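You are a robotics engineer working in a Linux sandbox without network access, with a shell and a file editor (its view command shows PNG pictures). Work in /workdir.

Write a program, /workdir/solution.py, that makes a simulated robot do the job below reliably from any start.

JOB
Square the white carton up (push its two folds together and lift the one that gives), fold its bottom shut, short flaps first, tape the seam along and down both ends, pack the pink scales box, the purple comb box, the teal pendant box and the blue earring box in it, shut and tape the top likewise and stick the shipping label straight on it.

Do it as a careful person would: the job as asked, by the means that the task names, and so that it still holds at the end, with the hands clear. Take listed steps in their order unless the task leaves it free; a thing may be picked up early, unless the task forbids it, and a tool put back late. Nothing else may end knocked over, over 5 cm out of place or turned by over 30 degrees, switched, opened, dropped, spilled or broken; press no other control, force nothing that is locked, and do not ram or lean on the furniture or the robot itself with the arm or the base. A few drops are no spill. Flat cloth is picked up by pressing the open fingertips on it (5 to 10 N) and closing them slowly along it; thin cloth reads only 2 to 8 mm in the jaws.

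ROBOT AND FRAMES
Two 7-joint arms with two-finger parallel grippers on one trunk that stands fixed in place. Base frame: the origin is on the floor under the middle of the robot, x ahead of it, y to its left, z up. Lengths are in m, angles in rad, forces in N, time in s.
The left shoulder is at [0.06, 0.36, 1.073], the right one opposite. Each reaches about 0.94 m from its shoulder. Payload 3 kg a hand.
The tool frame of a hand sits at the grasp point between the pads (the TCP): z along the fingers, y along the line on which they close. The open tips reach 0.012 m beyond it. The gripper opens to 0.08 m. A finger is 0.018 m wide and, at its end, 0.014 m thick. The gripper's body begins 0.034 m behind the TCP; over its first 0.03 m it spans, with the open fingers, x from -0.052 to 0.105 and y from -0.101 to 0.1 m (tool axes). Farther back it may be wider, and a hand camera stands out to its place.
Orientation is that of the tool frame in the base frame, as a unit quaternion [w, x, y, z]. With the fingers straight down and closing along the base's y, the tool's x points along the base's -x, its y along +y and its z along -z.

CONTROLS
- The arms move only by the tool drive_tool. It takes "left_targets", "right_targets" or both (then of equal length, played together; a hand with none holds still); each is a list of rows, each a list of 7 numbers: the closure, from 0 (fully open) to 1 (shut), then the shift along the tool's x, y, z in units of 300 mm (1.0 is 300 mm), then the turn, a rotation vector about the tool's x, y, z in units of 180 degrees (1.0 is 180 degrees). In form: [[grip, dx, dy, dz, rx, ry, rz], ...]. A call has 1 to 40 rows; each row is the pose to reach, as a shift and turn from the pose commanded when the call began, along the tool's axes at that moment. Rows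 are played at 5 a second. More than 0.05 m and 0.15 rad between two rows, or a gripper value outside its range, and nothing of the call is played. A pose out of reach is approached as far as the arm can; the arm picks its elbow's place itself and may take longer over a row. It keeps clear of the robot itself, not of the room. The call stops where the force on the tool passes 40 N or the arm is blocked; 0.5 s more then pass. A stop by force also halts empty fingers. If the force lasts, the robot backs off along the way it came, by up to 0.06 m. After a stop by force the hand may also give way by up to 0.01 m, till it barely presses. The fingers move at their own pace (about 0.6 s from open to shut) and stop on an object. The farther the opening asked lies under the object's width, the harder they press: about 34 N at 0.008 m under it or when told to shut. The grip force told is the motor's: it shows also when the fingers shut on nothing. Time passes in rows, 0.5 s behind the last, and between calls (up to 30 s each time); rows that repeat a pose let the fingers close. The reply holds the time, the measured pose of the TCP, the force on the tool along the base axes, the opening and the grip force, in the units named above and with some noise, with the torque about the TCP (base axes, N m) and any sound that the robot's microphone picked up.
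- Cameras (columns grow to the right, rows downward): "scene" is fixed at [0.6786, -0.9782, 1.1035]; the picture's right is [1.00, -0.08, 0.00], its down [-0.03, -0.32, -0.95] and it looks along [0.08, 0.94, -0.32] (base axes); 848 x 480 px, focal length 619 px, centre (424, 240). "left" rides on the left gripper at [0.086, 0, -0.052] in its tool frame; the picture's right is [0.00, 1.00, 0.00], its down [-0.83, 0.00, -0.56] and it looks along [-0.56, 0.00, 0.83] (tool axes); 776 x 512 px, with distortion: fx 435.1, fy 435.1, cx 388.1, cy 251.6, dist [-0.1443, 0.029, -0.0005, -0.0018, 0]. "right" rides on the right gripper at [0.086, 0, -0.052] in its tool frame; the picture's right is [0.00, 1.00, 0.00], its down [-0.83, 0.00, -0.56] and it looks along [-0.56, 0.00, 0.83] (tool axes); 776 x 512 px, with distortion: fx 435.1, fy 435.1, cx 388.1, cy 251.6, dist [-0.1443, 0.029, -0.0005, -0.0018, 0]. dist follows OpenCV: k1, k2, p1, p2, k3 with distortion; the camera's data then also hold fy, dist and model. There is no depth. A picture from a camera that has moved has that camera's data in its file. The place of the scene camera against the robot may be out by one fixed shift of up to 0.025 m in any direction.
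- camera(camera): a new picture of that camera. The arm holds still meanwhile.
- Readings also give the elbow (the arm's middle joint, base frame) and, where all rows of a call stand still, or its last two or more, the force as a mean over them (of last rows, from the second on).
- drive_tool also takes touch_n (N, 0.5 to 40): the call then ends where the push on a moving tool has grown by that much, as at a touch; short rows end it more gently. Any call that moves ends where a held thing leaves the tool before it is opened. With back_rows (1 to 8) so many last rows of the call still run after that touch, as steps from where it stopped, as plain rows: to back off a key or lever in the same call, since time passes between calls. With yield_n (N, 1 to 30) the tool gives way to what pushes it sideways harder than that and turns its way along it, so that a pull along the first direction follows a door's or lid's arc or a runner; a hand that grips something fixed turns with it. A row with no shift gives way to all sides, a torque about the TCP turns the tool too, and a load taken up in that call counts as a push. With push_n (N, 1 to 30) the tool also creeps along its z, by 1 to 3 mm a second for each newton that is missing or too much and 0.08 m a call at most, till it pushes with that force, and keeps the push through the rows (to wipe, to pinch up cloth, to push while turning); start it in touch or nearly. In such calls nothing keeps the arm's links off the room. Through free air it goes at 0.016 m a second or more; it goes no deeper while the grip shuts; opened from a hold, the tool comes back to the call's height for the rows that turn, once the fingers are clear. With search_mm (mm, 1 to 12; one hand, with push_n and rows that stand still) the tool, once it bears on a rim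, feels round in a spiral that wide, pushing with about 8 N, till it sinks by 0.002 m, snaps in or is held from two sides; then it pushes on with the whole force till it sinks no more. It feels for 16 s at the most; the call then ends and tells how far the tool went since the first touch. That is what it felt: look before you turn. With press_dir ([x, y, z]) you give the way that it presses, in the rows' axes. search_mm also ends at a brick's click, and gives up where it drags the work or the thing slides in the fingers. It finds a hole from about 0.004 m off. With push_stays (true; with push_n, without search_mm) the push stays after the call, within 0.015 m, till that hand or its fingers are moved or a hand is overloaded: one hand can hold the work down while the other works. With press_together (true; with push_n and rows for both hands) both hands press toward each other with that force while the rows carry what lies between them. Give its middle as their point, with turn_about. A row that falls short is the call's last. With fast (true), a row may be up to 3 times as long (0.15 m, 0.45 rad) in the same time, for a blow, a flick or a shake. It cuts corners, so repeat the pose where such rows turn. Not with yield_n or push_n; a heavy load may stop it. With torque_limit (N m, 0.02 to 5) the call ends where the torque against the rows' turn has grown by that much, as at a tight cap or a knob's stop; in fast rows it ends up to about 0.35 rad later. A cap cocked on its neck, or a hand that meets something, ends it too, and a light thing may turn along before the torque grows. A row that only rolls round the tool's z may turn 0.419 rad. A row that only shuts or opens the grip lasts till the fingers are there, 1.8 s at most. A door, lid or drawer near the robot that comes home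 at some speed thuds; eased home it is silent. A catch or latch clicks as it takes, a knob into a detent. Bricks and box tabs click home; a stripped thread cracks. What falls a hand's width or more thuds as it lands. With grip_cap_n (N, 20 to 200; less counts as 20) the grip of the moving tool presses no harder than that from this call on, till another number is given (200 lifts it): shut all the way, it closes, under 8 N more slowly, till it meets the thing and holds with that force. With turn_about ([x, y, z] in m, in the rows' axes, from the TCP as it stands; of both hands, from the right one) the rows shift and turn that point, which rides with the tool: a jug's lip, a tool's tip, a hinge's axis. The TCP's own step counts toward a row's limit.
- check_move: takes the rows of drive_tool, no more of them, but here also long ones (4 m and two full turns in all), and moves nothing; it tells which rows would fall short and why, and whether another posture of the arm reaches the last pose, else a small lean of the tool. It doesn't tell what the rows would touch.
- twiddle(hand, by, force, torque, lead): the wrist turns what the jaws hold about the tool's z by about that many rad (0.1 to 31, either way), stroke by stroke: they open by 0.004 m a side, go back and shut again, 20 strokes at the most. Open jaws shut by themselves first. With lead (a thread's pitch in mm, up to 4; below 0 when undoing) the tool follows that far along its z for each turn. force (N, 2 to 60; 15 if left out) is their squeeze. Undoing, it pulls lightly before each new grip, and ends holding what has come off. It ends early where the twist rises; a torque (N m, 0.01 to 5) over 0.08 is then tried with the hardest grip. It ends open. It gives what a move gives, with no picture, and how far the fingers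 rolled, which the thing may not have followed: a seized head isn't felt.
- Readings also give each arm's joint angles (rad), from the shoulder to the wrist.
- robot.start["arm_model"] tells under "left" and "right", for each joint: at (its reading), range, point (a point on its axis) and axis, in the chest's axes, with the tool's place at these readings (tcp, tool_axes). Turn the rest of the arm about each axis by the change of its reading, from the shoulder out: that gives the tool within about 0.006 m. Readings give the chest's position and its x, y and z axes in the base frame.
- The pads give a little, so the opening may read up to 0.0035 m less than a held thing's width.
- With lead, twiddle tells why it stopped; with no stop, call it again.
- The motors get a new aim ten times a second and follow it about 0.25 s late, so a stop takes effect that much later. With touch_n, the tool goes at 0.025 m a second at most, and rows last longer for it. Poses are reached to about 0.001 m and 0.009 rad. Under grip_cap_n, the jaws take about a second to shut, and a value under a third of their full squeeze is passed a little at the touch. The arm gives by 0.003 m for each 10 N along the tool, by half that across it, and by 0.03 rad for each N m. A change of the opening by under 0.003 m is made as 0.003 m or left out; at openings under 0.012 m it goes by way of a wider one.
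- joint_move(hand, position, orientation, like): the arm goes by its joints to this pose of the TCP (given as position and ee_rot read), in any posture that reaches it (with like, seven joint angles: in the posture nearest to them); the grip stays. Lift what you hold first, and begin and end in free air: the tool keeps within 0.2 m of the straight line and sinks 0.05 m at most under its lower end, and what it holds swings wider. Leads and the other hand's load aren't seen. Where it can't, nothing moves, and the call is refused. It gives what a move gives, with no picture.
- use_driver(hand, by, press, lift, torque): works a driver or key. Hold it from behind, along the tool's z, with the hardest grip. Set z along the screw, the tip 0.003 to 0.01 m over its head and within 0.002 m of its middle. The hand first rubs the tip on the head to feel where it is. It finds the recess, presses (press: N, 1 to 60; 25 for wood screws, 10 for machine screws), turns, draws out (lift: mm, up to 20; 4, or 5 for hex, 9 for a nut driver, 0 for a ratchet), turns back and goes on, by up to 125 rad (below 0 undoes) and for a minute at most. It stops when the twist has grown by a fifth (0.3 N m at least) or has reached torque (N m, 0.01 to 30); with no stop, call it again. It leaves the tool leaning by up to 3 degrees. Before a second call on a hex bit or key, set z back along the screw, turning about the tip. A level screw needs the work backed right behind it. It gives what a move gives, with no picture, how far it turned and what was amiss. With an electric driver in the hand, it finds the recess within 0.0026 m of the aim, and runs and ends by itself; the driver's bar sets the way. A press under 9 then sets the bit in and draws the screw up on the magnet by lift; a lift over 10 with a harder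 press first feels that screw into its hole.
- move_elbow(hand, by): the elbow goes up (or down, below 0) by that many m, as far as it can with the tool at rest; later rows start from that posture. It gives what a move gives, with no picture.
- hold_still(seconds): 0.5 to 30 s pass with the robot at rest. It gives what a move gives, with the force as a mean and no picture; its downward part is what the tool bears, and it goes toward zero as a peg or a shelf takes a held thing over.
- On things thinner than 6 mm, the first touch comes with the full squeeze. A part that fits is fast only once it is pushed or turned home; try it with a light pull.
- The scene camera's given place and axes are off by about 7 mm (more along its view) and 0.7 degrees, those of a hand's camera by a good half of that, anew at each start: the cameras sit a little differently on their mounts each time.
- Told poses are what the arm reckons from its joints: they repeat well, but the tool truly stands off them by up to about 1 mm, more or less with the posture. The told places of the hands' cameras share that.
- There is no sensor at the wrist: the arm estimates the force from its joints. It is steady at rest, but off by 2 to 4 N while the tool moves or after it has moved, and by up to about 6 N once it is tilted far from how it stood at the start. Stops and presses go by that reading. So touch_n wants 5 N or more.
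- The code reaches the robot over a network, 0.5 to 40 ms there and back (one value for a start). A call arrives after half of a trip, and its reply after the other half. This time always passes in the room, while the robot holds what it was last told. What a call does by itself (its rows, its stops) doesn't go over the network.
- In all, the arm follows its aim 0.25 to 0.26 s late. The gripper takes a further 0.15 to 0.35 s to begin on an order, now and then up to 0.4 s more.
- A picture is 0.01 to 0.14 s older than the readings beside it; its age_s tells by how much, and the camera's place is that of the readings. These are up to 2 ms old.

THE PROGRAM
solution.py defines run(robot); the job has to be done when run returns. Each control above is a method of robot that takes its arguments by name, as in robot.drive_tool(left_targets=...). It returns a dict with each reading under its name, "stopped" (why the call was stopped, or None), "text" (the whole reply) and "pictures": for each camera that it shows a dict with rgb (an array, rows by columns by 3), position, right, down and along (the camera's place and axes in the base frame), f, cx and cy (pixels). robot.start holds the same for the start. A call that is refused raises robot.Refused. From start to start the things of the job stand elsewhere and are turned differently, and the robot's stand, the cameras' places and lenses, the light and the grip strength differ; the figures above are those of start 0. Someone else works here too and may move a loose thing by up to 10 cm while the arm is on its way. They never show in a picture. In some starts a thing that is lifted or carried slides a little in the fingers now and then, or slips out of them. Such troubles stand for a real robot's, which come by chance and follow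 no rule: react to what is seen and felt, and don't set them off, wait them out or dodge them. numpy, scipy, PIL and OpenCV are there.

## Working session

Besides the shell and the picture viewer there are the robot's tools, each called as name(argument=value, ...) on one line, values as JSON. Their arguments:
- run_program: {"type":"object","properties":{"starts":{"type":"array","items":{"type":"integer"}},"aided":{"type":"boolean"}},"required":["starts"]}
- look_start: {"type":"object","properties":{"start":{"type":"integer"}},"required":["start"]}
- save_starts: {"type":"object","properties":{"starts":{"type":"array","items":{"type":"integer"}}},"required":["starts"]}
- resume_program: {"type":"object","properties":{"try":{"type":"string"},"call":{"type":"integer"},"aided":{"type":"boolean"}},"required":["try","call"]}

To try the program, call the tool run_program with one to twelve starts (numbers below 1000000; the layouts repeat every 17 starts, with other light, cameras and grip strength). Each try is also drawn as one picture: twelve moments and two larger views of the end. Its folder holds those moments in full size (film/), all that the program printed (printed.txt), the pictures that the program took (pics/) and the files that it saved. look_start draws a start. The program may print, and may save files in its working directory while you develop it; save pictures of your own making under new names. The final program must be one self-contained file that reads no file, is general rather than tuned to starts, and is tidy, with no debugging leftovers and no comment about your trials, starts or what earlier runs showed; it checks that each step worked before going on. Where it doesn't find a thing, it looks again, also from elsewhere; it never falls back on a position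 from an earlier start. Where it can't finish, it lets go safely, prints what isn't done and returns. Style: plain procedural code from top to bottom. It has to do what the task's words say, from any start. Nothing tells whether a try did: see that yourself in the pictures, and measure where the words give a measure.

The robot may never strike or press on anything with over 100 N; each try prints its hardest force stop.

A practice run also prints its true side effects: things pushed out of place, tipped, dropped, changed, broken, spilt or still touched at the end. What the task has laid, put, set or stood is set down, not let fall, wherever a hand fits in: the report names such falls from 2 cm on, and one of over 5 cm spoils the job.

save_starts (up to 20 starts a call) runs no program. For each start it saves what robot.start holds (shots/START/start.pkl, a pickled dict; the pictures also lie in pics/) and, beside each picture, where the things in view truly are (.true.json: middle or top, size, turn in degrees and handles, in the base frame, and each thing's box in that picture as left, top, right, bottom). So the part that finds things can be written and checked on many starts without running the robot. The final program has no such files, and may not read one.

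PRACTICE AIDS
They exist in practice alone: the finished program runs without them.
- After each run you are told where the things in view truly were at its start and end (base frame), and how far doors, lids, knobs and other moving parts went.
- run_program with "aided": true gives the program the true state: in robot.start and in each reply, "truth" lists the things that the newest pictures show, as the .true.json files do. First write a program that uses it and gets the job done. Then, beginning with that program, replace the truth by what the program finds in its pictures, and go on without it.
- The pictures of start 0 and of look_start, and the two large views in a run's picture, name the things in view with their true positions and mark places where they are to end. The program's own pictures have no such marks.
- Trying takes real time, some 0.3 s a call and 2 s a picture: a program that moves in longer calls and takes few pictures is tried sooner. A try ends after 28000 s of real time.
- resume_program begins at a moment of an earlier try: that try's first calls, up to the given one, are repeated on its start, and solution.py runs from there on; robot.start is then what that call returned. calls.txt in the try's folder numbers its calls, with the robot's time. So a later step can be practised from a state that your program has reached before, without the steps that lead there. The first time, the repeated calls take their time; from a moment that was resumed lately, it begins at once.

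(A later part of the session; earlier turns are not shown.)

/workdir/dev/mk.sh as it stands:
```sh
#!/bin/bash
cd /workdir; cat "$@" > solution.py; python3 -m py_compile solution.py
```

```bash
cd /workdir && cat src/mk.sh && wc -l src/*.py
```

```text
#!/bin/bash
# mk.sh: final build. mk.sh dev [LAST] [extra.py]: with hooks
cd /workdir; cat src/[a-h]_*.py > solution.py
if [ "$1" = dev ]; then cat dev/hooks.py >> solution.py; echo "LAST, SCENE = ${2:-99}, True" >> solution.py; [ -n "$3" ] && cat $3 >> solution.py; fi
python3 -c "import solution" && wc -l solution.py
   89 src/a_geo.py
  123 src/b_move.py
  158 src/c_vis.py
  152 src/d_things.py
  182 src/e_boxes.py
  239 src/f_carton.py
  296 src/g_tape.py
   40 src/h_run.py
 1279 total
```

```bash
cd /workdir && cat src/g_tape.py
```

```text
# ---------------------------------------------------------------- taping

GRIP = pose([-0.047, -0.0165, 0], axes(0, -7))  # the right tool in the gun's frame; the camera backs the handle
ROLLER = pose([0.1425, -0.0515, 0])
END = 0.1235  # from the carton's middle to an end wall


def see_handle():
    """The line of the gripped handle as a frame in the tool's, judged by how wide it looks, and where the gun's plate ends."""
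    view = look("right")
    patches = cv2.connectedComponents(np.uint8(view["teal"] > 0.5))[1]
    widths = (patches == patches[250, 388]).sum(1)
    if not widths[0] or not patches[250, 388]:
        raise Trouble("the gun has slid in the fingers")
    plate = (view["yellow"][330:, 430:560] < cameras["right"]["yellow"] - 0.7).sum(1) > 5
    tail, front, edge = (CAMERA[:3, :3] @ [0, (v - view["cy"]) / view["fy"], 1] for v in (160, 330, 330 + np.argmax([*plate, True])))
    tail, front = tail * view["f"] * 0.02 / np.median(widths[150:170]), front * view["f"] * 0.02 / np.median(widths[320:340])
    along = unit(front - tail)
    up = np.cross(along, Y)
    line = pose(CAMERA[:3, 3] + front - (CAMERA[:3, 3] + front) @ along * along, np.column_stack([along, Y, up]))
    return line, (CAMERA[:3, 3] + edge * (front @ up - 0.04) / (edge @ up)) @ along


def see_grasp():
    """The right tool's pose in the held gun's frame. The handle's tail comes into view once the gun has slid far forward."""
    view = look("right")
    patches = cv2.connectedComponents(np.uint8(view["teal"] > 0.5))[1]
    tail = np.argmax((patches == patches[380, 388]).any(1))
    ray = CAMERA[:3, :3] @ [0, (tail - view["cy"]) / view["fy"], 1]
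    return pose((0.064 * ray[0] / ray[2] - 0.022) * X) @ GRIP if tail else GRIP


def take_gun():
    """Grasps the tape gun by its handle."""
    grip(right=0.05, grip_cap_n=200)
    locate("gun", "right")
    for _ in range(5):
        ahead = min(0.035, 0.88 - things["gun"][0, 3])
        if hover("gun", "right", raised(things["gun"] @ pose(ahead * X) @ GRIP, 0.12), 0.9):
            before = things["gun"]
            if not hover("gun", "right", raised(before @ GRIP, 0.055), 0.82):
                continue
            things["gun"] = before
            if not move(right=before @ GRIP, step=0.005, rest=2, touch_n=8):
                grip(right=0)
                if abs(width("right") - 0.022) < 0.004:
                    return
                grip(right=0.05)
            locate("gun", "right")
    raise Trouble("the tape gun could not be grasped")


def put_gun_back(home):
    G = home @ see_grasp()
    move(right=[at_height(aims["right"], TABLE + 0.055), raised(G, 0.026)], step=0.02, turn=0.08, rest=2)
    move(right=raised(G, -0.004), step=0.002, touch_n=5)
    grip(right=0.05)
    things["gun"] = home
    move(right=raised(G, 0.2))


def tipped_up(pitch):
    """The gun's pose beside the carton, pitched nose down and just over the table."""
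    G = pose([0.74, -0.48 + pitch / 2000, 0], rot(Z, -80 - pitch / 9) @ rot(Y, pitch))
    return raised(G, TABLE + 0.022 - apply(G, cloud(solids["gun"], 1))[:, 2].min())


def rolling(S, x, z, slant, y=0.0, yaw=0.0):
    """The gun's pose with its roller at a point of S, slanting back from upright."""
    return S @ pose([x, y, z], rot(Z, yaw) @ np.column_stack([-Z, X, -Y]) @ rot(Z, slant)) @ inv(ROLLER)


def on_both_flaps(S, z):
    return S @ tips([-0.07, 0, z], axes(0, -25), (0.009, 0, 0.012))


def hold_flaps(S):
    grip(left=0.064)
    travel(S[2, 3] + 0.13, left=on_both_flaps(S, 0.09))
    move(left=on_both_flaps(S, 0.004), step=0.006)
    move(left=on_both_flaps(S, -0.003), step=0.002, rest=2)


def bring_gun(S):
    """Tips the grasped gun up and takes it behind the carton. Returns the tool's pose in the gun's frame."""
    grasped, plate_before = see_handle()
    move(right=raised(aims["right"], 0.025), step=0.01)
    for way in ([tipped_up(pitch) for pitch in range(0, 91, 10)],
                [rolling(S, END + 0.022, TABLE + 0.05 - S[2, 3], 4, y) for y in (-0.16, 0)]):
        move(right=way @ GRIP, step=0.02, turn=0.09, rest=2)
        line, plate = see_handle()
        if plate > min(plate_before, 0.018) + 0.011 or norm((line - grasped)[:3, 3]) > 0.014:
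            raise Trouble("the gun has slid in the fingers")
    return GRIP @ grasped @ inv(line)


def withdraw_gun():
    """Takes the gun off the carton, out to its side and down flat."""
    if aims["right"][1, 3] > -0.35:
        T, roller = aims["right"] @ pose(0.025 * X), inv(GRIP) @ ROLLER
        if T[0, 3] < 0.368:  # the arm cannot fold up any further, so the gun comes upright about its roller
            T = T @ roller @ placed(0, 0, 0, -15) @ inv(roller)
        move(right=T, step=0.01, turn=0.06)
        move(right=[pose(-0.145 * Y) @ T, tipped_up(90) @ see_grasp()], step=0.03, turn=0.1)
    move(right=[tipped_up(pitch) for pitch in range(80, -1, -10)] @ see_grasp(), step=0.02, turn=0.09)


def lay_tape(S, hold):
    """Rolls tape up the far end, along the seam and down the near end, and cuts it. S: the middle of the shut flaps."""
    def on_left_flap(y, z):
        return S @ tips([0, y, z], axes(-90, -35), (0.009, 0, 0.012))

    def roll(*points, twist=0, step=0.004):
        """Takes the roller through points (x, z, slant), with the hand twisted against the handle."""
        twisted = pose(hold[:3, 3], rot(Z, twist) @ hold[:3, :3])
        yaw = 0.2 * max(twist, 0)  # twisted forward, the jaws turn the roller askew
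        move(right=[rolling(S, *point, yaw=yaw) @ twisted for point in points], step=step, turn=0.06, rest=2)
        if abs(force("right")[0]) > 14:
            raise Trouble("the gun catches on the carton")

    def press_top(x, z, slant, free):
        """Lowers the roller till it presses. free is the upward force in free air. Returns its height then."""
        for z in np.arange(z, -0.004, -0.002):
            roll((x, z, slant))
            if force("right")[2] - free > 4.5:
                return z
        raise Trouble("the gun's roller does not meet the flaps")

    def roll_on_end(end, slant, heights):
        """Rolls along the far (1) or near (-1) end. The handle gives in the jaws, and holds better the more it is twisted."""
        def push():
            return end * (free - latest["right_wrist_torque"][1]) / (heading(slant) @ [0.19, 0.035])

        free, twist = latest["right_wrist_torque"][1], 0
        for x in end * (END + np.arange(0.014, 0, -0.002)):
            roll((x, heights[0], slant))
            if push() > 1.5:
                break
        sounds.clear()
        for z in heights:
            for twist in np.arange(twist + 0.5, 32, 1.5):
                roll((x, z, slant), twist=-end * twist)
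                if twist > 15 or push() > 4.3:
                    break
        return x, -end * twist

    roll((END + 0.022, -0.05, -6), step=0.02)
    settle("right")
    held = width("right")
    x, _ = roll_on_end(1, -6, np.linspace(-0.05, -0.002, 5))
    if "rip" not in sounds:
        raise Trouble("the tape does not take on the carton's end")
    roll((x + 0.004, 0, -6), (x + 0.004, 0.03, 4), (x - 0.024, 0.03, 15))
    free = force("right")[2]
    z = press_top(x - 0.024, 0.028, 15, free)
    hold, z = pose((0.008 - z) * X) @ hold, 0.008  # the height of the touch tells how far the gun has crept in the jaws
    roll((0.07, z, 15))
    if width("right") > held + 0.001:
        raise Trouble("the gun's roller hangs on the carton's edge")

    move(left=[on_both_flaps(S, 0.02), pose([0, 0.16, 0.03]) @ on_both_flaps(S, 0.02)], step=0.02)
    grip(left=0.08)
    move(left=[on_left_flap(0.12, 0.06), on_left_flap(0.062, 0.01)])
    move(left=on_left_flap(0.062, -0.008), step=0.002, rest=2)
    for x, slant in ((0, 35), (-0.06, 42)):
        z = press_top(x, z, slant, free)
    roll((0.003 - END, z, 48))

    roll(*[(x - END, z, 56) for x, z in ((-0.003, 0.008), (-0.01, 0.006), (-0.016, 0), (-0.018, -0.016))])
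    x, twist = roll_on_end(-1, 56, np.linspace(-0.016, -0.06, 5))
    sounds.clear()
    for slant in (45, 40, 36, 32, 28):
        roll((x, -0.06, slant), twist=twist, step=0.008)
        if "snap" in sounds:
            break


def seam_taped(S):
    """Looks from both ends whether tape runs all along the seam and down the ends."""
    views = []
    for hand, end, yaw in (("left", -1, 0), ("right", 1, 150)):
        travel(S[2, 3] + 0.15, **{hand: S @ pose([0.12 * end, 0, 0.11], axes(yaw))})
        views.append(look(hand))
        park(hand)
    seam = apply(S, cloud([([-0.11, -0.006, 0], [0.11, 0.006, 0])]))
    laps = [apply(S, cloud([([end * END, -0.006, -0.04], [end * END, 0.006, -0.01])])) for end in (-1, 1)]
    tape = [np.fmax(*(sample(view, "brown", seam) for view in views)), *map(sample, views, ["brown"] * 2, laps)]
    return all(np.mean(part > 0.3) > 0.7 for part in tape)


def return_gun(home):
    """Lays the gun where it belongs. Where it has slipped from the fingers, finds it and takes it up again."""
    for _ in range(6):
        try:
            grip(right=0)
            if width("right") < 0.015:
                things["gun"] = placed(*(aims["right"] @ inv(GRIP))[:2, 3], TABLE + 0.029)
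                grip(right=0.05)
                move(right=aims["right"] @ pose(-0.05 * Z))
                park("left", "right")
                locate("gun", "right", 1.08)
                take_gun()
            if aims["right"][2, 2] > -0.9:
                withdraw_gun()
            return put_gun_back(home)
        except Trouble as trouble:
            print(f"The tape gun is not back yet, because {trouble}.")
    raise Trouble("the tape gun could not be laid back")


def tape_seam(stage):
    shape_carton(stage, things["carton"])
    S, home = raised(true_up(stage), 0.0535), None
    for _ in range(8):
        hold_flaps(S)
        take_gun()
        home = things["gun"] if home is None else home
        try:
            lay_tape(S, bring_gun(S))
        except Trouble as trouble:
            print(f"Laying the gun down, because {trouble}.")
        return_gun(home)
        park("left")
        S = raised(true_up(stage), 0.0535)
        if seam_taped(S):
            return
    raise Trouble("the seam could not be taped")


# ---------------------------------------------------------------- the label

def pinching(L, ahead, z, pitch):
    """The left tool's pose with the jaws one above the other, pointing along L's x and pitch degrees down."""
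    return L @ tips([ahead, 0, z], rot(Y, pitch - 90) @ axes(-90))


def peel_label():
    """Pinches the end of the label that overhangs the feeder and lifts the label off."""
    for _ in range(5):
        grip(left=0.04, grip_cap_n=200)
        locate("label", "left")
        if not hover("label", "left", things["label"] @ pose([-0.05, 0, 0.09], axes(0, -25)), 0.93):
            continue
        E = things["label"] @ pose(-0.057 * X)
        travel(0.93, left=pinching(E, -0.04, 0.12, 45))
        move(left=pinching(E, -0.015, 0.03, 45), rest=1)
        move(left=pinching(E, 0.016, 0, 45), step=0.004, rest=2, touch_n=8)
        grip(left=0.02)
        move(left=pinching(E, 0.021, 0.017, 45), step=0.004, rest=2)
        grip(left=0)
        move(left=[pinching(E, ahead, z, 45) for ahead, z in ((0.025, 0.035), (0.033, 0.06), (0.033, 0.14))], step=0.008, rest=2)
        if np.nanmean(sample(look("left"), "paper", apply(E, cloud([([0.04, -0.03, 0], [0.07, 0.03, 0])])))) < 0.4:
            return
    raise Trouble("the label does not come off the feeder")


def label_stuck(L):
    """Looks from above for the label's print at L."""
    travel(1.0, left=L @ pose([-0.03, 0, 0.12], axes()))
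    light = sample(look("left"), "light", apply(L, cloud([([-0.055, -0.03, 0], [0.055, 0.03, 0])], 0.001)))
    return np.mean(light < np.nanmedian(light) - 0.3) > 0.03


def stick_label():
    shape_carton("shut", things["carton"])
    L = locate_carton() @ pose([0, 0.0445, 0.0535])

    def thumb(x, y, z):
        return L @ tips([x, y, z], axes(-90, 55), (-0.009, 0, 0.012))

    peel_label()
    move(left=pinching(L, 0.012, 0.11, 55), step=0.02, rest=3)
    settle("left")
    move(left=[pinching(L, ahead, z, 55) for ahead, z in ((0.012, 0.087), (0.005, 0.075), (-0.006, 0.06), (-0.018, 0.045),
                                                         (-0.027, 0.03), (-0.031, 0.02))], step=0.005, rest=2)
    grip(right=0.05)
    move(right=thumb(0.07, -0.15, 0.1))
    move(right=thumb(0.07, -0.005, 0.02), step=0.02, rest=2)
    move(right=thumb(0.07, -0.005, -0.005), step=0.003, rest=2)
    grip(left=0.012)
    move(left=[pinching(L, ahead, z, 55) for ahead, z in ((-0.04, 0.018), (-0.06, 0.018), (-0.07, 0.02), (-0.09, 0.06))], step=0.003)
    move(left=pose([0, 0.25, 0.08]) @ aims["left"])
    move(right=thumb(0.07, -0.005, 0.02), step=0.01)
    grip(right=0.024)
    for x in (0.019, -0.019):
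        move(right=thumb(x, -0.005, 0.02), step=0.01)
        move(right=thumb(x, -0.005, -0.005), step=0.003, rest=3)
        move(right=thumb(x, -0.005, 0.02), step=0.01)
    move(right=thumb(0, -0.25, 0.12))
    park("right")
    stuck = label_stuck(L)
    park("left")
    if not stuck:
        raise Trouble("the label is not on the carton")
```

```bash
cd /workdir && cat src/a_geo.py src/b_move.py src/c_vis.py
```

```text
"""Squares a flat carton up, shuts and tapes its bottom, packs four boxes, shuts and tapes its top and labels it.

Lengths are in m and forces in N; angles are in degrees unless said otherwise. Poses are 4 x 4 matrices.
"""
import cv2
import numpy as np
from scipy.ndimage import map_coordinates
from scipy.optimize import minimize
from scipy.spatial.transform import Rotation

X, Y, Z = np.eye(3)
inv = np.linalg.inv
norm = np.linalg.norm


class Trouble(Exception):
    """A step did not go as it should."""


class Slipped(Trouble):
    """What a hand held has left its fingers."""


# ---------------------------------------------------------------- geometry

def unit(v):
    return np.asarray(v, float) / norm(v)


def rot(axis, degrees):
    return Rotation.from_rotvec(unit(axis) * np.radians(degrees)).as_matrix()


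def pose(p, R=np.eye(3)):
    T = np.eye(4)
    T[:3, :3], T[:3, 3] = R, p
    return T


def placed(x, y, z, yaw=0.0):
    return pose([x, y, z], rot(Z, yaw))


def raised(T, height):
    return pose(height * Z) @ T


def at_height(T, height):
    return raised(T, height - T[2, 3])


def yaw_of(T):
    return np.degrees(np.arctan2(T[1, 0], T[0, 0]))


def apply(T, points):
    return np.asarray(points, float) @ T[:3, :3].T + T[:3, 3]


def between(A, B, share):
    turn = Rotation.from_matrix(A[:3, :3].T @ B[:3, :3]).as_rotvec()
    return pose(A[:3, 3] + share * (B[:3, 3] - A[:3, 3]), A[:3, :3] @ Rotation.from_rotvec(share * turn).as_matrix())


def close(A, B, distance, angle):
    turn = Rotation.from_matrix(A[:3, :3].T @ B[:3, :3]).magnitude()
    return norm(A[:3, 3] - B[:3, 3]) < distance and np.degrees(turn) < angle


def axes(yaw=0.0, lean=0.0):
    """Tool axes: fingers down and camera toward the robot, turned by yaw, the fingers leant to the camera's side."""
    return rot(Z, yaw) @ rot(Y, 180 + lean)


def tips(point, R, spot=(0, 0, 0.012)):
    """The tool pose with axes R that puts a spot of the fingers (in tool axes) on a point."""
    return pose(np.asarray(point) - R @ spot, R)


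def to_numbers(T):
    """A tool pose as place, tilt from straight down and yaw (rad). Straight lines in these never wind the wrist up."""
    tilt = np.cross(-Z, T[:3, 2])
    tilt *= np.arccos(np.clip(-T[2, 2], -1, 1)) / max(norm(tilt), 1e-9)
    yaw = np.radians(yaw_of(Rotation.from_rotvec(-tilt).as_matrix() @ T[:3, :3] @ axes()))
    return np.r_[T[:3, 3], tilt[:2], (yaw + 3.6) % (2 * np.pi) - 3.6]


def to_pose(numbers):
    return pose(numbers[:3], Rotation.from_rotvec([*numbers[3:5], 0]).as_matrix() @ axes(np.degrees(numbers[5])))


# ---------------------------------------------------------------- moving

HANDS = ("left", "right")
SIDE = {"left": 1, "right": -1}
ELBOW_IN = [0.95, 0.75, -1.05, 1.9, 1.4, 1.6, 1.2]  # the left arm's joint angles (rad) with the elbow turned inward
latest = {}  # the robot, and the newest of its readings
aims = {}  # the pose last asked of each hand
jaws = {}  # the opening last asked of each hand
sounds = []  # what the microphone has picked up


def ask(control, **arguments):
    try:
        latest.update(getattr(latest["robot"], control)(**arguments))
    except latest["robot"].Refused as refusal:
        raise Trouble(f"the robot refused a move: {refusal}") from None
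    for line in latest["text"].splitlines():
        if line.startswith("heard"):
            sounds.extend(line.replace(",", " ").split()[1:])


def tool(hand):
    w, x, y, z = latest[hand + "_ee_rot"]
    return pose(latest[hand + "_position"], Rotation.from_quat([x, y, z, w]).as_matrix())


def force(hand):
    return np.array(latest[hand + "_contact_force"])


def width(hand):
    return latest[hand + "_grip_width"]


def row(hand, T):
    change = inv(aims[hand]) @ T
    turn = Rotation.from_matrix(change[:3, :3]).as_rotvec()
    return np.r_[1 - jaws[hand] / 0.08, change[:3, 3] / 0.3, turn / np.pi].tolist()


def drive(paths, **options):
    """Plays one list of poses for each hand. Returns True if it ended at a touch that was asked for."""
    for first in range(0, max(map(len, paths.values())), 40):
        part = {hand: path[first:first + 40] for hand, path in paths.items()}
        ask("drive_tool", **{hand + "_targets": [row(hand, T) for T in path] for hand, path in part.items()}, **options)
        stop, short = latest["stopped"], "out of reach" in latest["text"]
        for hand, path in part.items():
            aims[hand] = tool(hand) if stop or short else path[-1]
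        if stop and "as much as was asked" in latest["text"]:
            return True
        if stop and "left the tool" in stop:
            raise Slipped("a held thing slipped out of the fingers")
        if stop or (short and not all(close(aims[hand], path[-1], 0.015, 4) for hand, path in part.items())):
            raise Trouble(f"the arm stopped: {stop or 'a pose is out of reach'}")
    return False


def move(left=None, right=None, step=0.04, turn=0.13, rest=0, **options):
    """Takes the hands through a pose or a list of poses, by at most step (m) and turn (rad) a row."""
    goals = {hand: [to_numbers(T) for T in [aims[hand], *np.reshape(goal, (-1, 4, 4))]]
             for hand, goal in zip(HANDS, (left, right)) if goal is not None}
    paths = {hand: [] for hand in goals}
    for k in range(1, max(map(len, goals.values()))):
        legs = {hand: (way[min(k, len(way)) - 1], way[min(k, len(way) - 1)]) for hand, way in goals.items()}
        rows = max(max(norm((b - a)[:3]) / step, (norm((b - a)[3:5]) + abs(b - a)[5]) / turn) for a, b in legs.values())
        for hand, (a, b) in legs.items():
            paths[hand] += [to_pose(q) for q in np.linspace(a, b, int(rows + 1.999) + (rows < 0.001))[1:]]
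    return drive({hand: path + path[-1:] * rest for hand, path in paths.items()}, **options)


def move_both(pairs, **options):
    return move([pair[0] for pair in pairs], [pair[1] for pair in pairs], **options)


def grip(left=None, right=None, **options):
    openings = {hand: opening for hand, opening in zip(HANDS, (left, right)) if opening is not None}
    jaws.update(openings)
    drive({hand: [aims[hand]] for hand in openings}, **options)


def settle(hand):
    """In free air, takes out what the arm's aim has drifted by at stops."""
    goal = aims[hand]
    if not close(goal, tool(hand), 0.0012, 0.6):
        aims[hand] = tool(hand)
        move(**{hand: goal}, rest=1)


def tuck_elbow(goal):
    """Takes the left hand high above a goal in a posture that keeps the elbow inward, off the room's wall."""
    if latest["left_elbow"][1] < 0.3 and close(aims["left"], goal, 0.25, 45):
        return
    move(left=at_height(aims["left"], max(1.08, aims["left"][2, 3])))
    T = at_height(goal, 1.08)
    x, y, z, w = Rotation.from_matrix(T[:3, :3]).as_quat()
    for _ in range(4):
        try:
            ask("joint_move", hand="left", position=T[:3, 3].tolist(), orientation=[w, x, y, z], like=ELBOW_IN)
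            aims["left"] = tool("left")
            return
        except Trouble:  # there is no way from here, so part of it is gone by the tool
            move(left=between(aims["left"], T, 0.3))


def travel(height, **goals):
    """Takes hands up to a height, across and down to their goals in free air."""
    move(**{hand: [at_height(T, max(height, T[2, 3])) for T in (aims[hand], goal)] + [goal]
            for hand, goal in goals.items()}, rest=1)
    for hand in goals:
        settle(hand)


def park(*hands):
    """Lifts hands clear of everything and takes them to their own side."""
    for hand in hands:
        travel(1.08, **{hand: pose([0.58, 0.35 * SIDE[hand] - 0.13, 1.08], axes())})


def reachable(hand, T):
    shoulder = latest["chest position"] + np.array([0.06, 0.36 * SIDE[hand], 0])
    return norm(apply(T, [0, 0, -0.21]) - shoulder) < 0.795


# ---------------------------------------------------------------- seeing

CAMERA = pose([0.0864, 0, -0.0522], rot(Y, -34.22) @ rot(Z, 90))
# Each hue begins at one colour and is full at another; colours are log(red / green), log(blue / green).
HUES = {"pink": ((0.09, 0.04), (0.23, 0.1)), "purple": ((0.16, 0.12), (0.3, 0.32)),
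        "teal": ((0.12, -0.28), (-0.16, -0.19)), "blue": ((0.05, 0.04), (-0.05, 0.19)),
        "brown": ((0.1, -0.2), (0.22, -0.44))}


def project(view, points):
    """The pixels (column, row) of points in the base frame; NaN behind the camera or far outside."""
    p = (points - view["eye"][:3, 3]) @ view["eye"][:3, :3]
    depth = np.where(p[..., 2] > 0.01, p[..., 2], np.nan)
    x, y = p[..., 0] / depth, p[..., 1] / depth
    r2 = x * x + y * y
    k1, k2, p1, p2, k3 = view["dist"]
    k = np.where(r2 < 2.0, 1 + r2 * (k1 + r2 * (k2 + r2 * k3)), np.nan)
    return (view["cx"] + view["f"] * (x * k + 2 * p1 * x * y + p2 * (r2 + 2 * x * x)),
            view["cy"] + view["fy"] * (y * k + 2 * p2 * x * y + p1 * (r2 + 2 * y * y)))


def sample(view, layer, points):
    """A layer's values at the points; NaN outside the picture and behind the fingers."""
    u, v = np.nan_to_num(project(view, points), nan=-9.0)
    return map_coordinates(view[layer], [v, u], order=1, cval=np.nan)


def make_view(picture, opening, camera):
    """Turns a hand camera's picture into one layer per colour. The fingers' grey, as first seen, is the white."""
    view = {k: picture[k] for k in ("f", "fy", "cx", "cy", "dist")}
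    told = pose(picture["position"], np.column_stack([picture[k] for k in ("right", "down", "along")]))
    view["tool"] = tool = told @ inv(CAMERA)
    view["eye"] = tool @ camera["mount"] @ CAMERA
    r, g, b = np.log(cv2.GaussianBlur(picture["rgb"].astype(np.float32), (0, 0), 0.8) + 4).transpose(2, 0, 1)
    view.update(red=r - g, yellow=b - g, light=g)
    greys = apply(tool, [[0.0096, side * (opening / 2 + y), z] for side in (1, -1)
                         for y in (0.0105, 0.0115, 0.0125) for z in (-0.003, 0, 0.003)])
    u, v, light = (view[k] - camera.setdefault(k, np.nanmedian(sample(view, k, greys)))
                   for k in ("red", "yellow", "light"))
    fingers = np.zeros(g.shape, np.uint8)
    for side in (1, -1):
        corners = [[x, side * (opening / 2 + y), z] for x in (-0.011, 0.012)
                   for y, z in ((-0.002, 0.012), (0.016, 0.012), (-0.002, -0.04), (0.032, -0.03))]
        pixels = np.column_stack(project(view, apply(tool, corners)))
        cv2.fillConvexPoly(fingers, cv2.convexHull(np.int32(pixels[np.isfinite(pixels[:, 0])])), 1)
    hidden = np.where(fingers > 0, np.nan, 0)
    grey = np.clip(2 - np.hypot(u - 0.03, v + 0.04) / 0.1, 0, 1)
    view["pad"] = np.clip(np.median(g) + 0.3 - g, 0, 1)
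    view["black"] = np.clip(-0.3 - light, 0, 0.7) / 0.7 + hidden
    view["white"] = grey * np.clip(light + 1.9, 0, 0.7) / 0.7 + hidden
    view["paper"] = grey * np.clip(light + 0.7, 0, 0.7) / 0.7 + hidden
    for name, (begin, full) in HUES.items():
        (a, b), du, dv = np.subtract(full, begin), u - begin[0], v - begin[1]
        view[name] = np.clip((du * a + dv * b - 1.5 * abs(du * b - dv * a)) / (a * a + b * b), 0, 1) + hidden
    return view


def prism(colour, corners, bottom, top, spacing=0.008):
    """An upright prism as points on its edges, each with the normals of the two faces that meet there."""
    a = np.array([[x, y, 0.0] for x, y in corners])
    b = np.roll(a, -1, axis=0)
    normals = [unit(np.cross(q - p, Z)) for p, q in zip(a, b)]
    points = []
    for i, (p, q) in enumerate(zip(a, b)):
        for start, end, other in ((p + top * Z, q + top * Z, Z), (p + bottom * Z, q + bottom * Z, -Z),
                                  (p + bottom * Z, p + top * Z, normals[i - 1])):
            n = round(norm(end - start) / spacing)
            points += [(start + (k + 0.5) / n * (end - start), normals[i], other) for k in range(n)]
    return (colour, *np.array(points).transpose(1, 0, 2))


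def block(colour, size, middle=(0, 0, 0), spacing=0.008):
    (x, y, z), (a, b, c) = middle, np.asarray(size) / 2
    return prism(colour, [(x - a, y - b), (x + a, y - b), (x + a, y + b), (x - a, y + b)], z - c, z + c, spacing)


def drum(colour, x, y, radius, bottom, top):
    angles = np.linspace(0, 2 * np.pi, 20, endpoint=False)
    return prism(colour, np.column_stack([x + radius * np.cos(angles), y + radius * np.sin(angles)]), bottom, top,
                 min(0.008, radius / 2))


def contrast(views, model, poses, reach):
    """For each pose, from 0 to 1: how much of the model's colour ends just at its outline."""
    R, t = poses[:, :3, :3], poses[:, None, :3, 3]
    total = seen = outline = 0
    for view in views:
        eye = (view["eye"][:3, 3] - t) @ R
        for colour, points, first, second in model:
            rim = (((eye - points) * first).sum(2) > 0) != (((eye - points) * second).sum(2) > 0)
            out = reach * (first + second) / (1 + (first * second).sum(1, keepdims=True))
            inside, outside = (sample(view, colour, p @ R.transpose(0, 2, 1) + t) for p in (points - out, points + out))
            valid = rim & np.isfinite(inside - outside)
            total = total + np.where(valid, inside - outside, 0).sum(1)
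            seen, outline = seen + valid.sum(1), outline + rim.sum(1)
    return total / np.maximum(seen, 0.6 * outline / len(views))


def refine(views, model, T, reach, free=(0, 1, 5)):
    """The pose near T whose outline fits best, and how well. free: shifts along and turns about T's axes."""
    lever = max(norm(part[1], axis=1).max() for part in model)

    def moved(values):
        change = np.zeros(6)
        change[list(free)] = values
        return T @ pose(change[:3], Rotation.from_rotvec(change[3:] / lever).as_matrix())

    fine = max(0.0003, 0.003 * min(norm(view["eye"][:3, 3] - T[:3, 3]) for view in views))
    best = np.zeros(len(free))
    for reach in np.geomspace(reach, fine, 4):
        simplex = best + reach * np.vstack([np.zeros(len(free)), np.eye(len(free))])
        best = minimize(lambda v: -sum(contrast(views, model, moved(v)[None], reach * s)[0] for s in (0.5, 1)), best,
                        method="Nelder-Mead",
                        options=dict(initial_simplex=simplex, xatol=reach / 12, fatol=1, maxfev=60 * len(free))).x
    return moved(best), contrast(views, model, moved(best)[None], max(2 * fine, 0.002))[0]


def search(views, model, middle, radius, yaws, step):
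    """The best upright pose of the model within radius of middle, and how well it fits."""
    colour, points = model[0][:2]
    anchor = points.mean(0)
    offsets = np.arange(-radius, radius + 1e-6, step)
    spots = np.array([middle + x * X + y * Y + anchor[2] * Z for x in offsets for y in offsets])
    patch = np.array([[x, y, 0] for x in (-1, 0, 1) for y in (-1, 0, 1)]) * step * 1.5
    filled = np.max([np.nan_to_num(sample(view, colour, spots[:, None] + patch)).mean(1) for view in views], axis=0)
    spots = spots[(filled > 0.3) | (norm((spots - middle)[:, :2], axis=1) < 2 * step)]
    turns = [rot(Z, yaw) for yaw in yaws]
    poses = np.array([pose(spot - R @ anchor, R) for spot in spots for R in turns])
    thinned = [(part[0], *(a[::max(1, len(a) // 80)] for a in part[1:])) for part in model]
    scores = np.concatenate([contrast(views, thinned, poses[i:i + 2000], step) for i in range(0, len(poses), 2000)])
    fits = []
    for _ in range(3):
        T = poses[scores.argmax()]
        fits.append(refine(views, model, T, step))
        scores[(norm(poses[:, :3, 3] - T[:3, 3], axis=1) < 2.5 * step) & (poses[:, :3, 0] @ T[:3, 0] > 0.9)] = -1
    return max(fits, key=lambda fit: fit[1])


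def calibrate(pictures, opening):
    """Finds how a hand's camera sits on its mount from the edges of the dark finger pads."""
    camera = {"mount": np.eye(4)}
    views = [make_view(picture, opening, camera) for picture in pictures]
    view = dict(views[0], pad=np.min([view["pad"] for view in views], axis=0))
    edges = [(np.multiply([x, opening / 2 + y, z], [1, side, 1]), first, second)
             for side in (1, -1) for k in np.linspace(0, 1, 6)
             for x, y, z, first, second in ((0.0096, 0.003 + 0.004 * k, 0.0094, X, Z),
                                            (-0.008, 0.001 + 0.005 * k, -0.0056, -X, -Z),
                                            (0.0096, 0.0091, 0.012 * k - 0.0046, X, side * Y),
                                            (0.013 * k - 0.0062, 0.0083, -0.0056, -Z, side * Y))]
    pads = [("pad", *np.array(edges).transpose(1, 0, 2))]
    steps = np.arange(-0.0135, 0.014, 0.0015)
    poses = np.array([view["tool"] @ pose([x, y, z]) for x in steps for y in steps for z in steps])
    seen, _ = refine([view], pads, poses[contrast([view], pads, poses, 0.0015).argmax()], 0.0015, (0, 1, 2, 3))
    camera = {"mount": inv(seen) @ view["tool"]}
    make_view(pictures[0], opening, camera)
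    return camera
```

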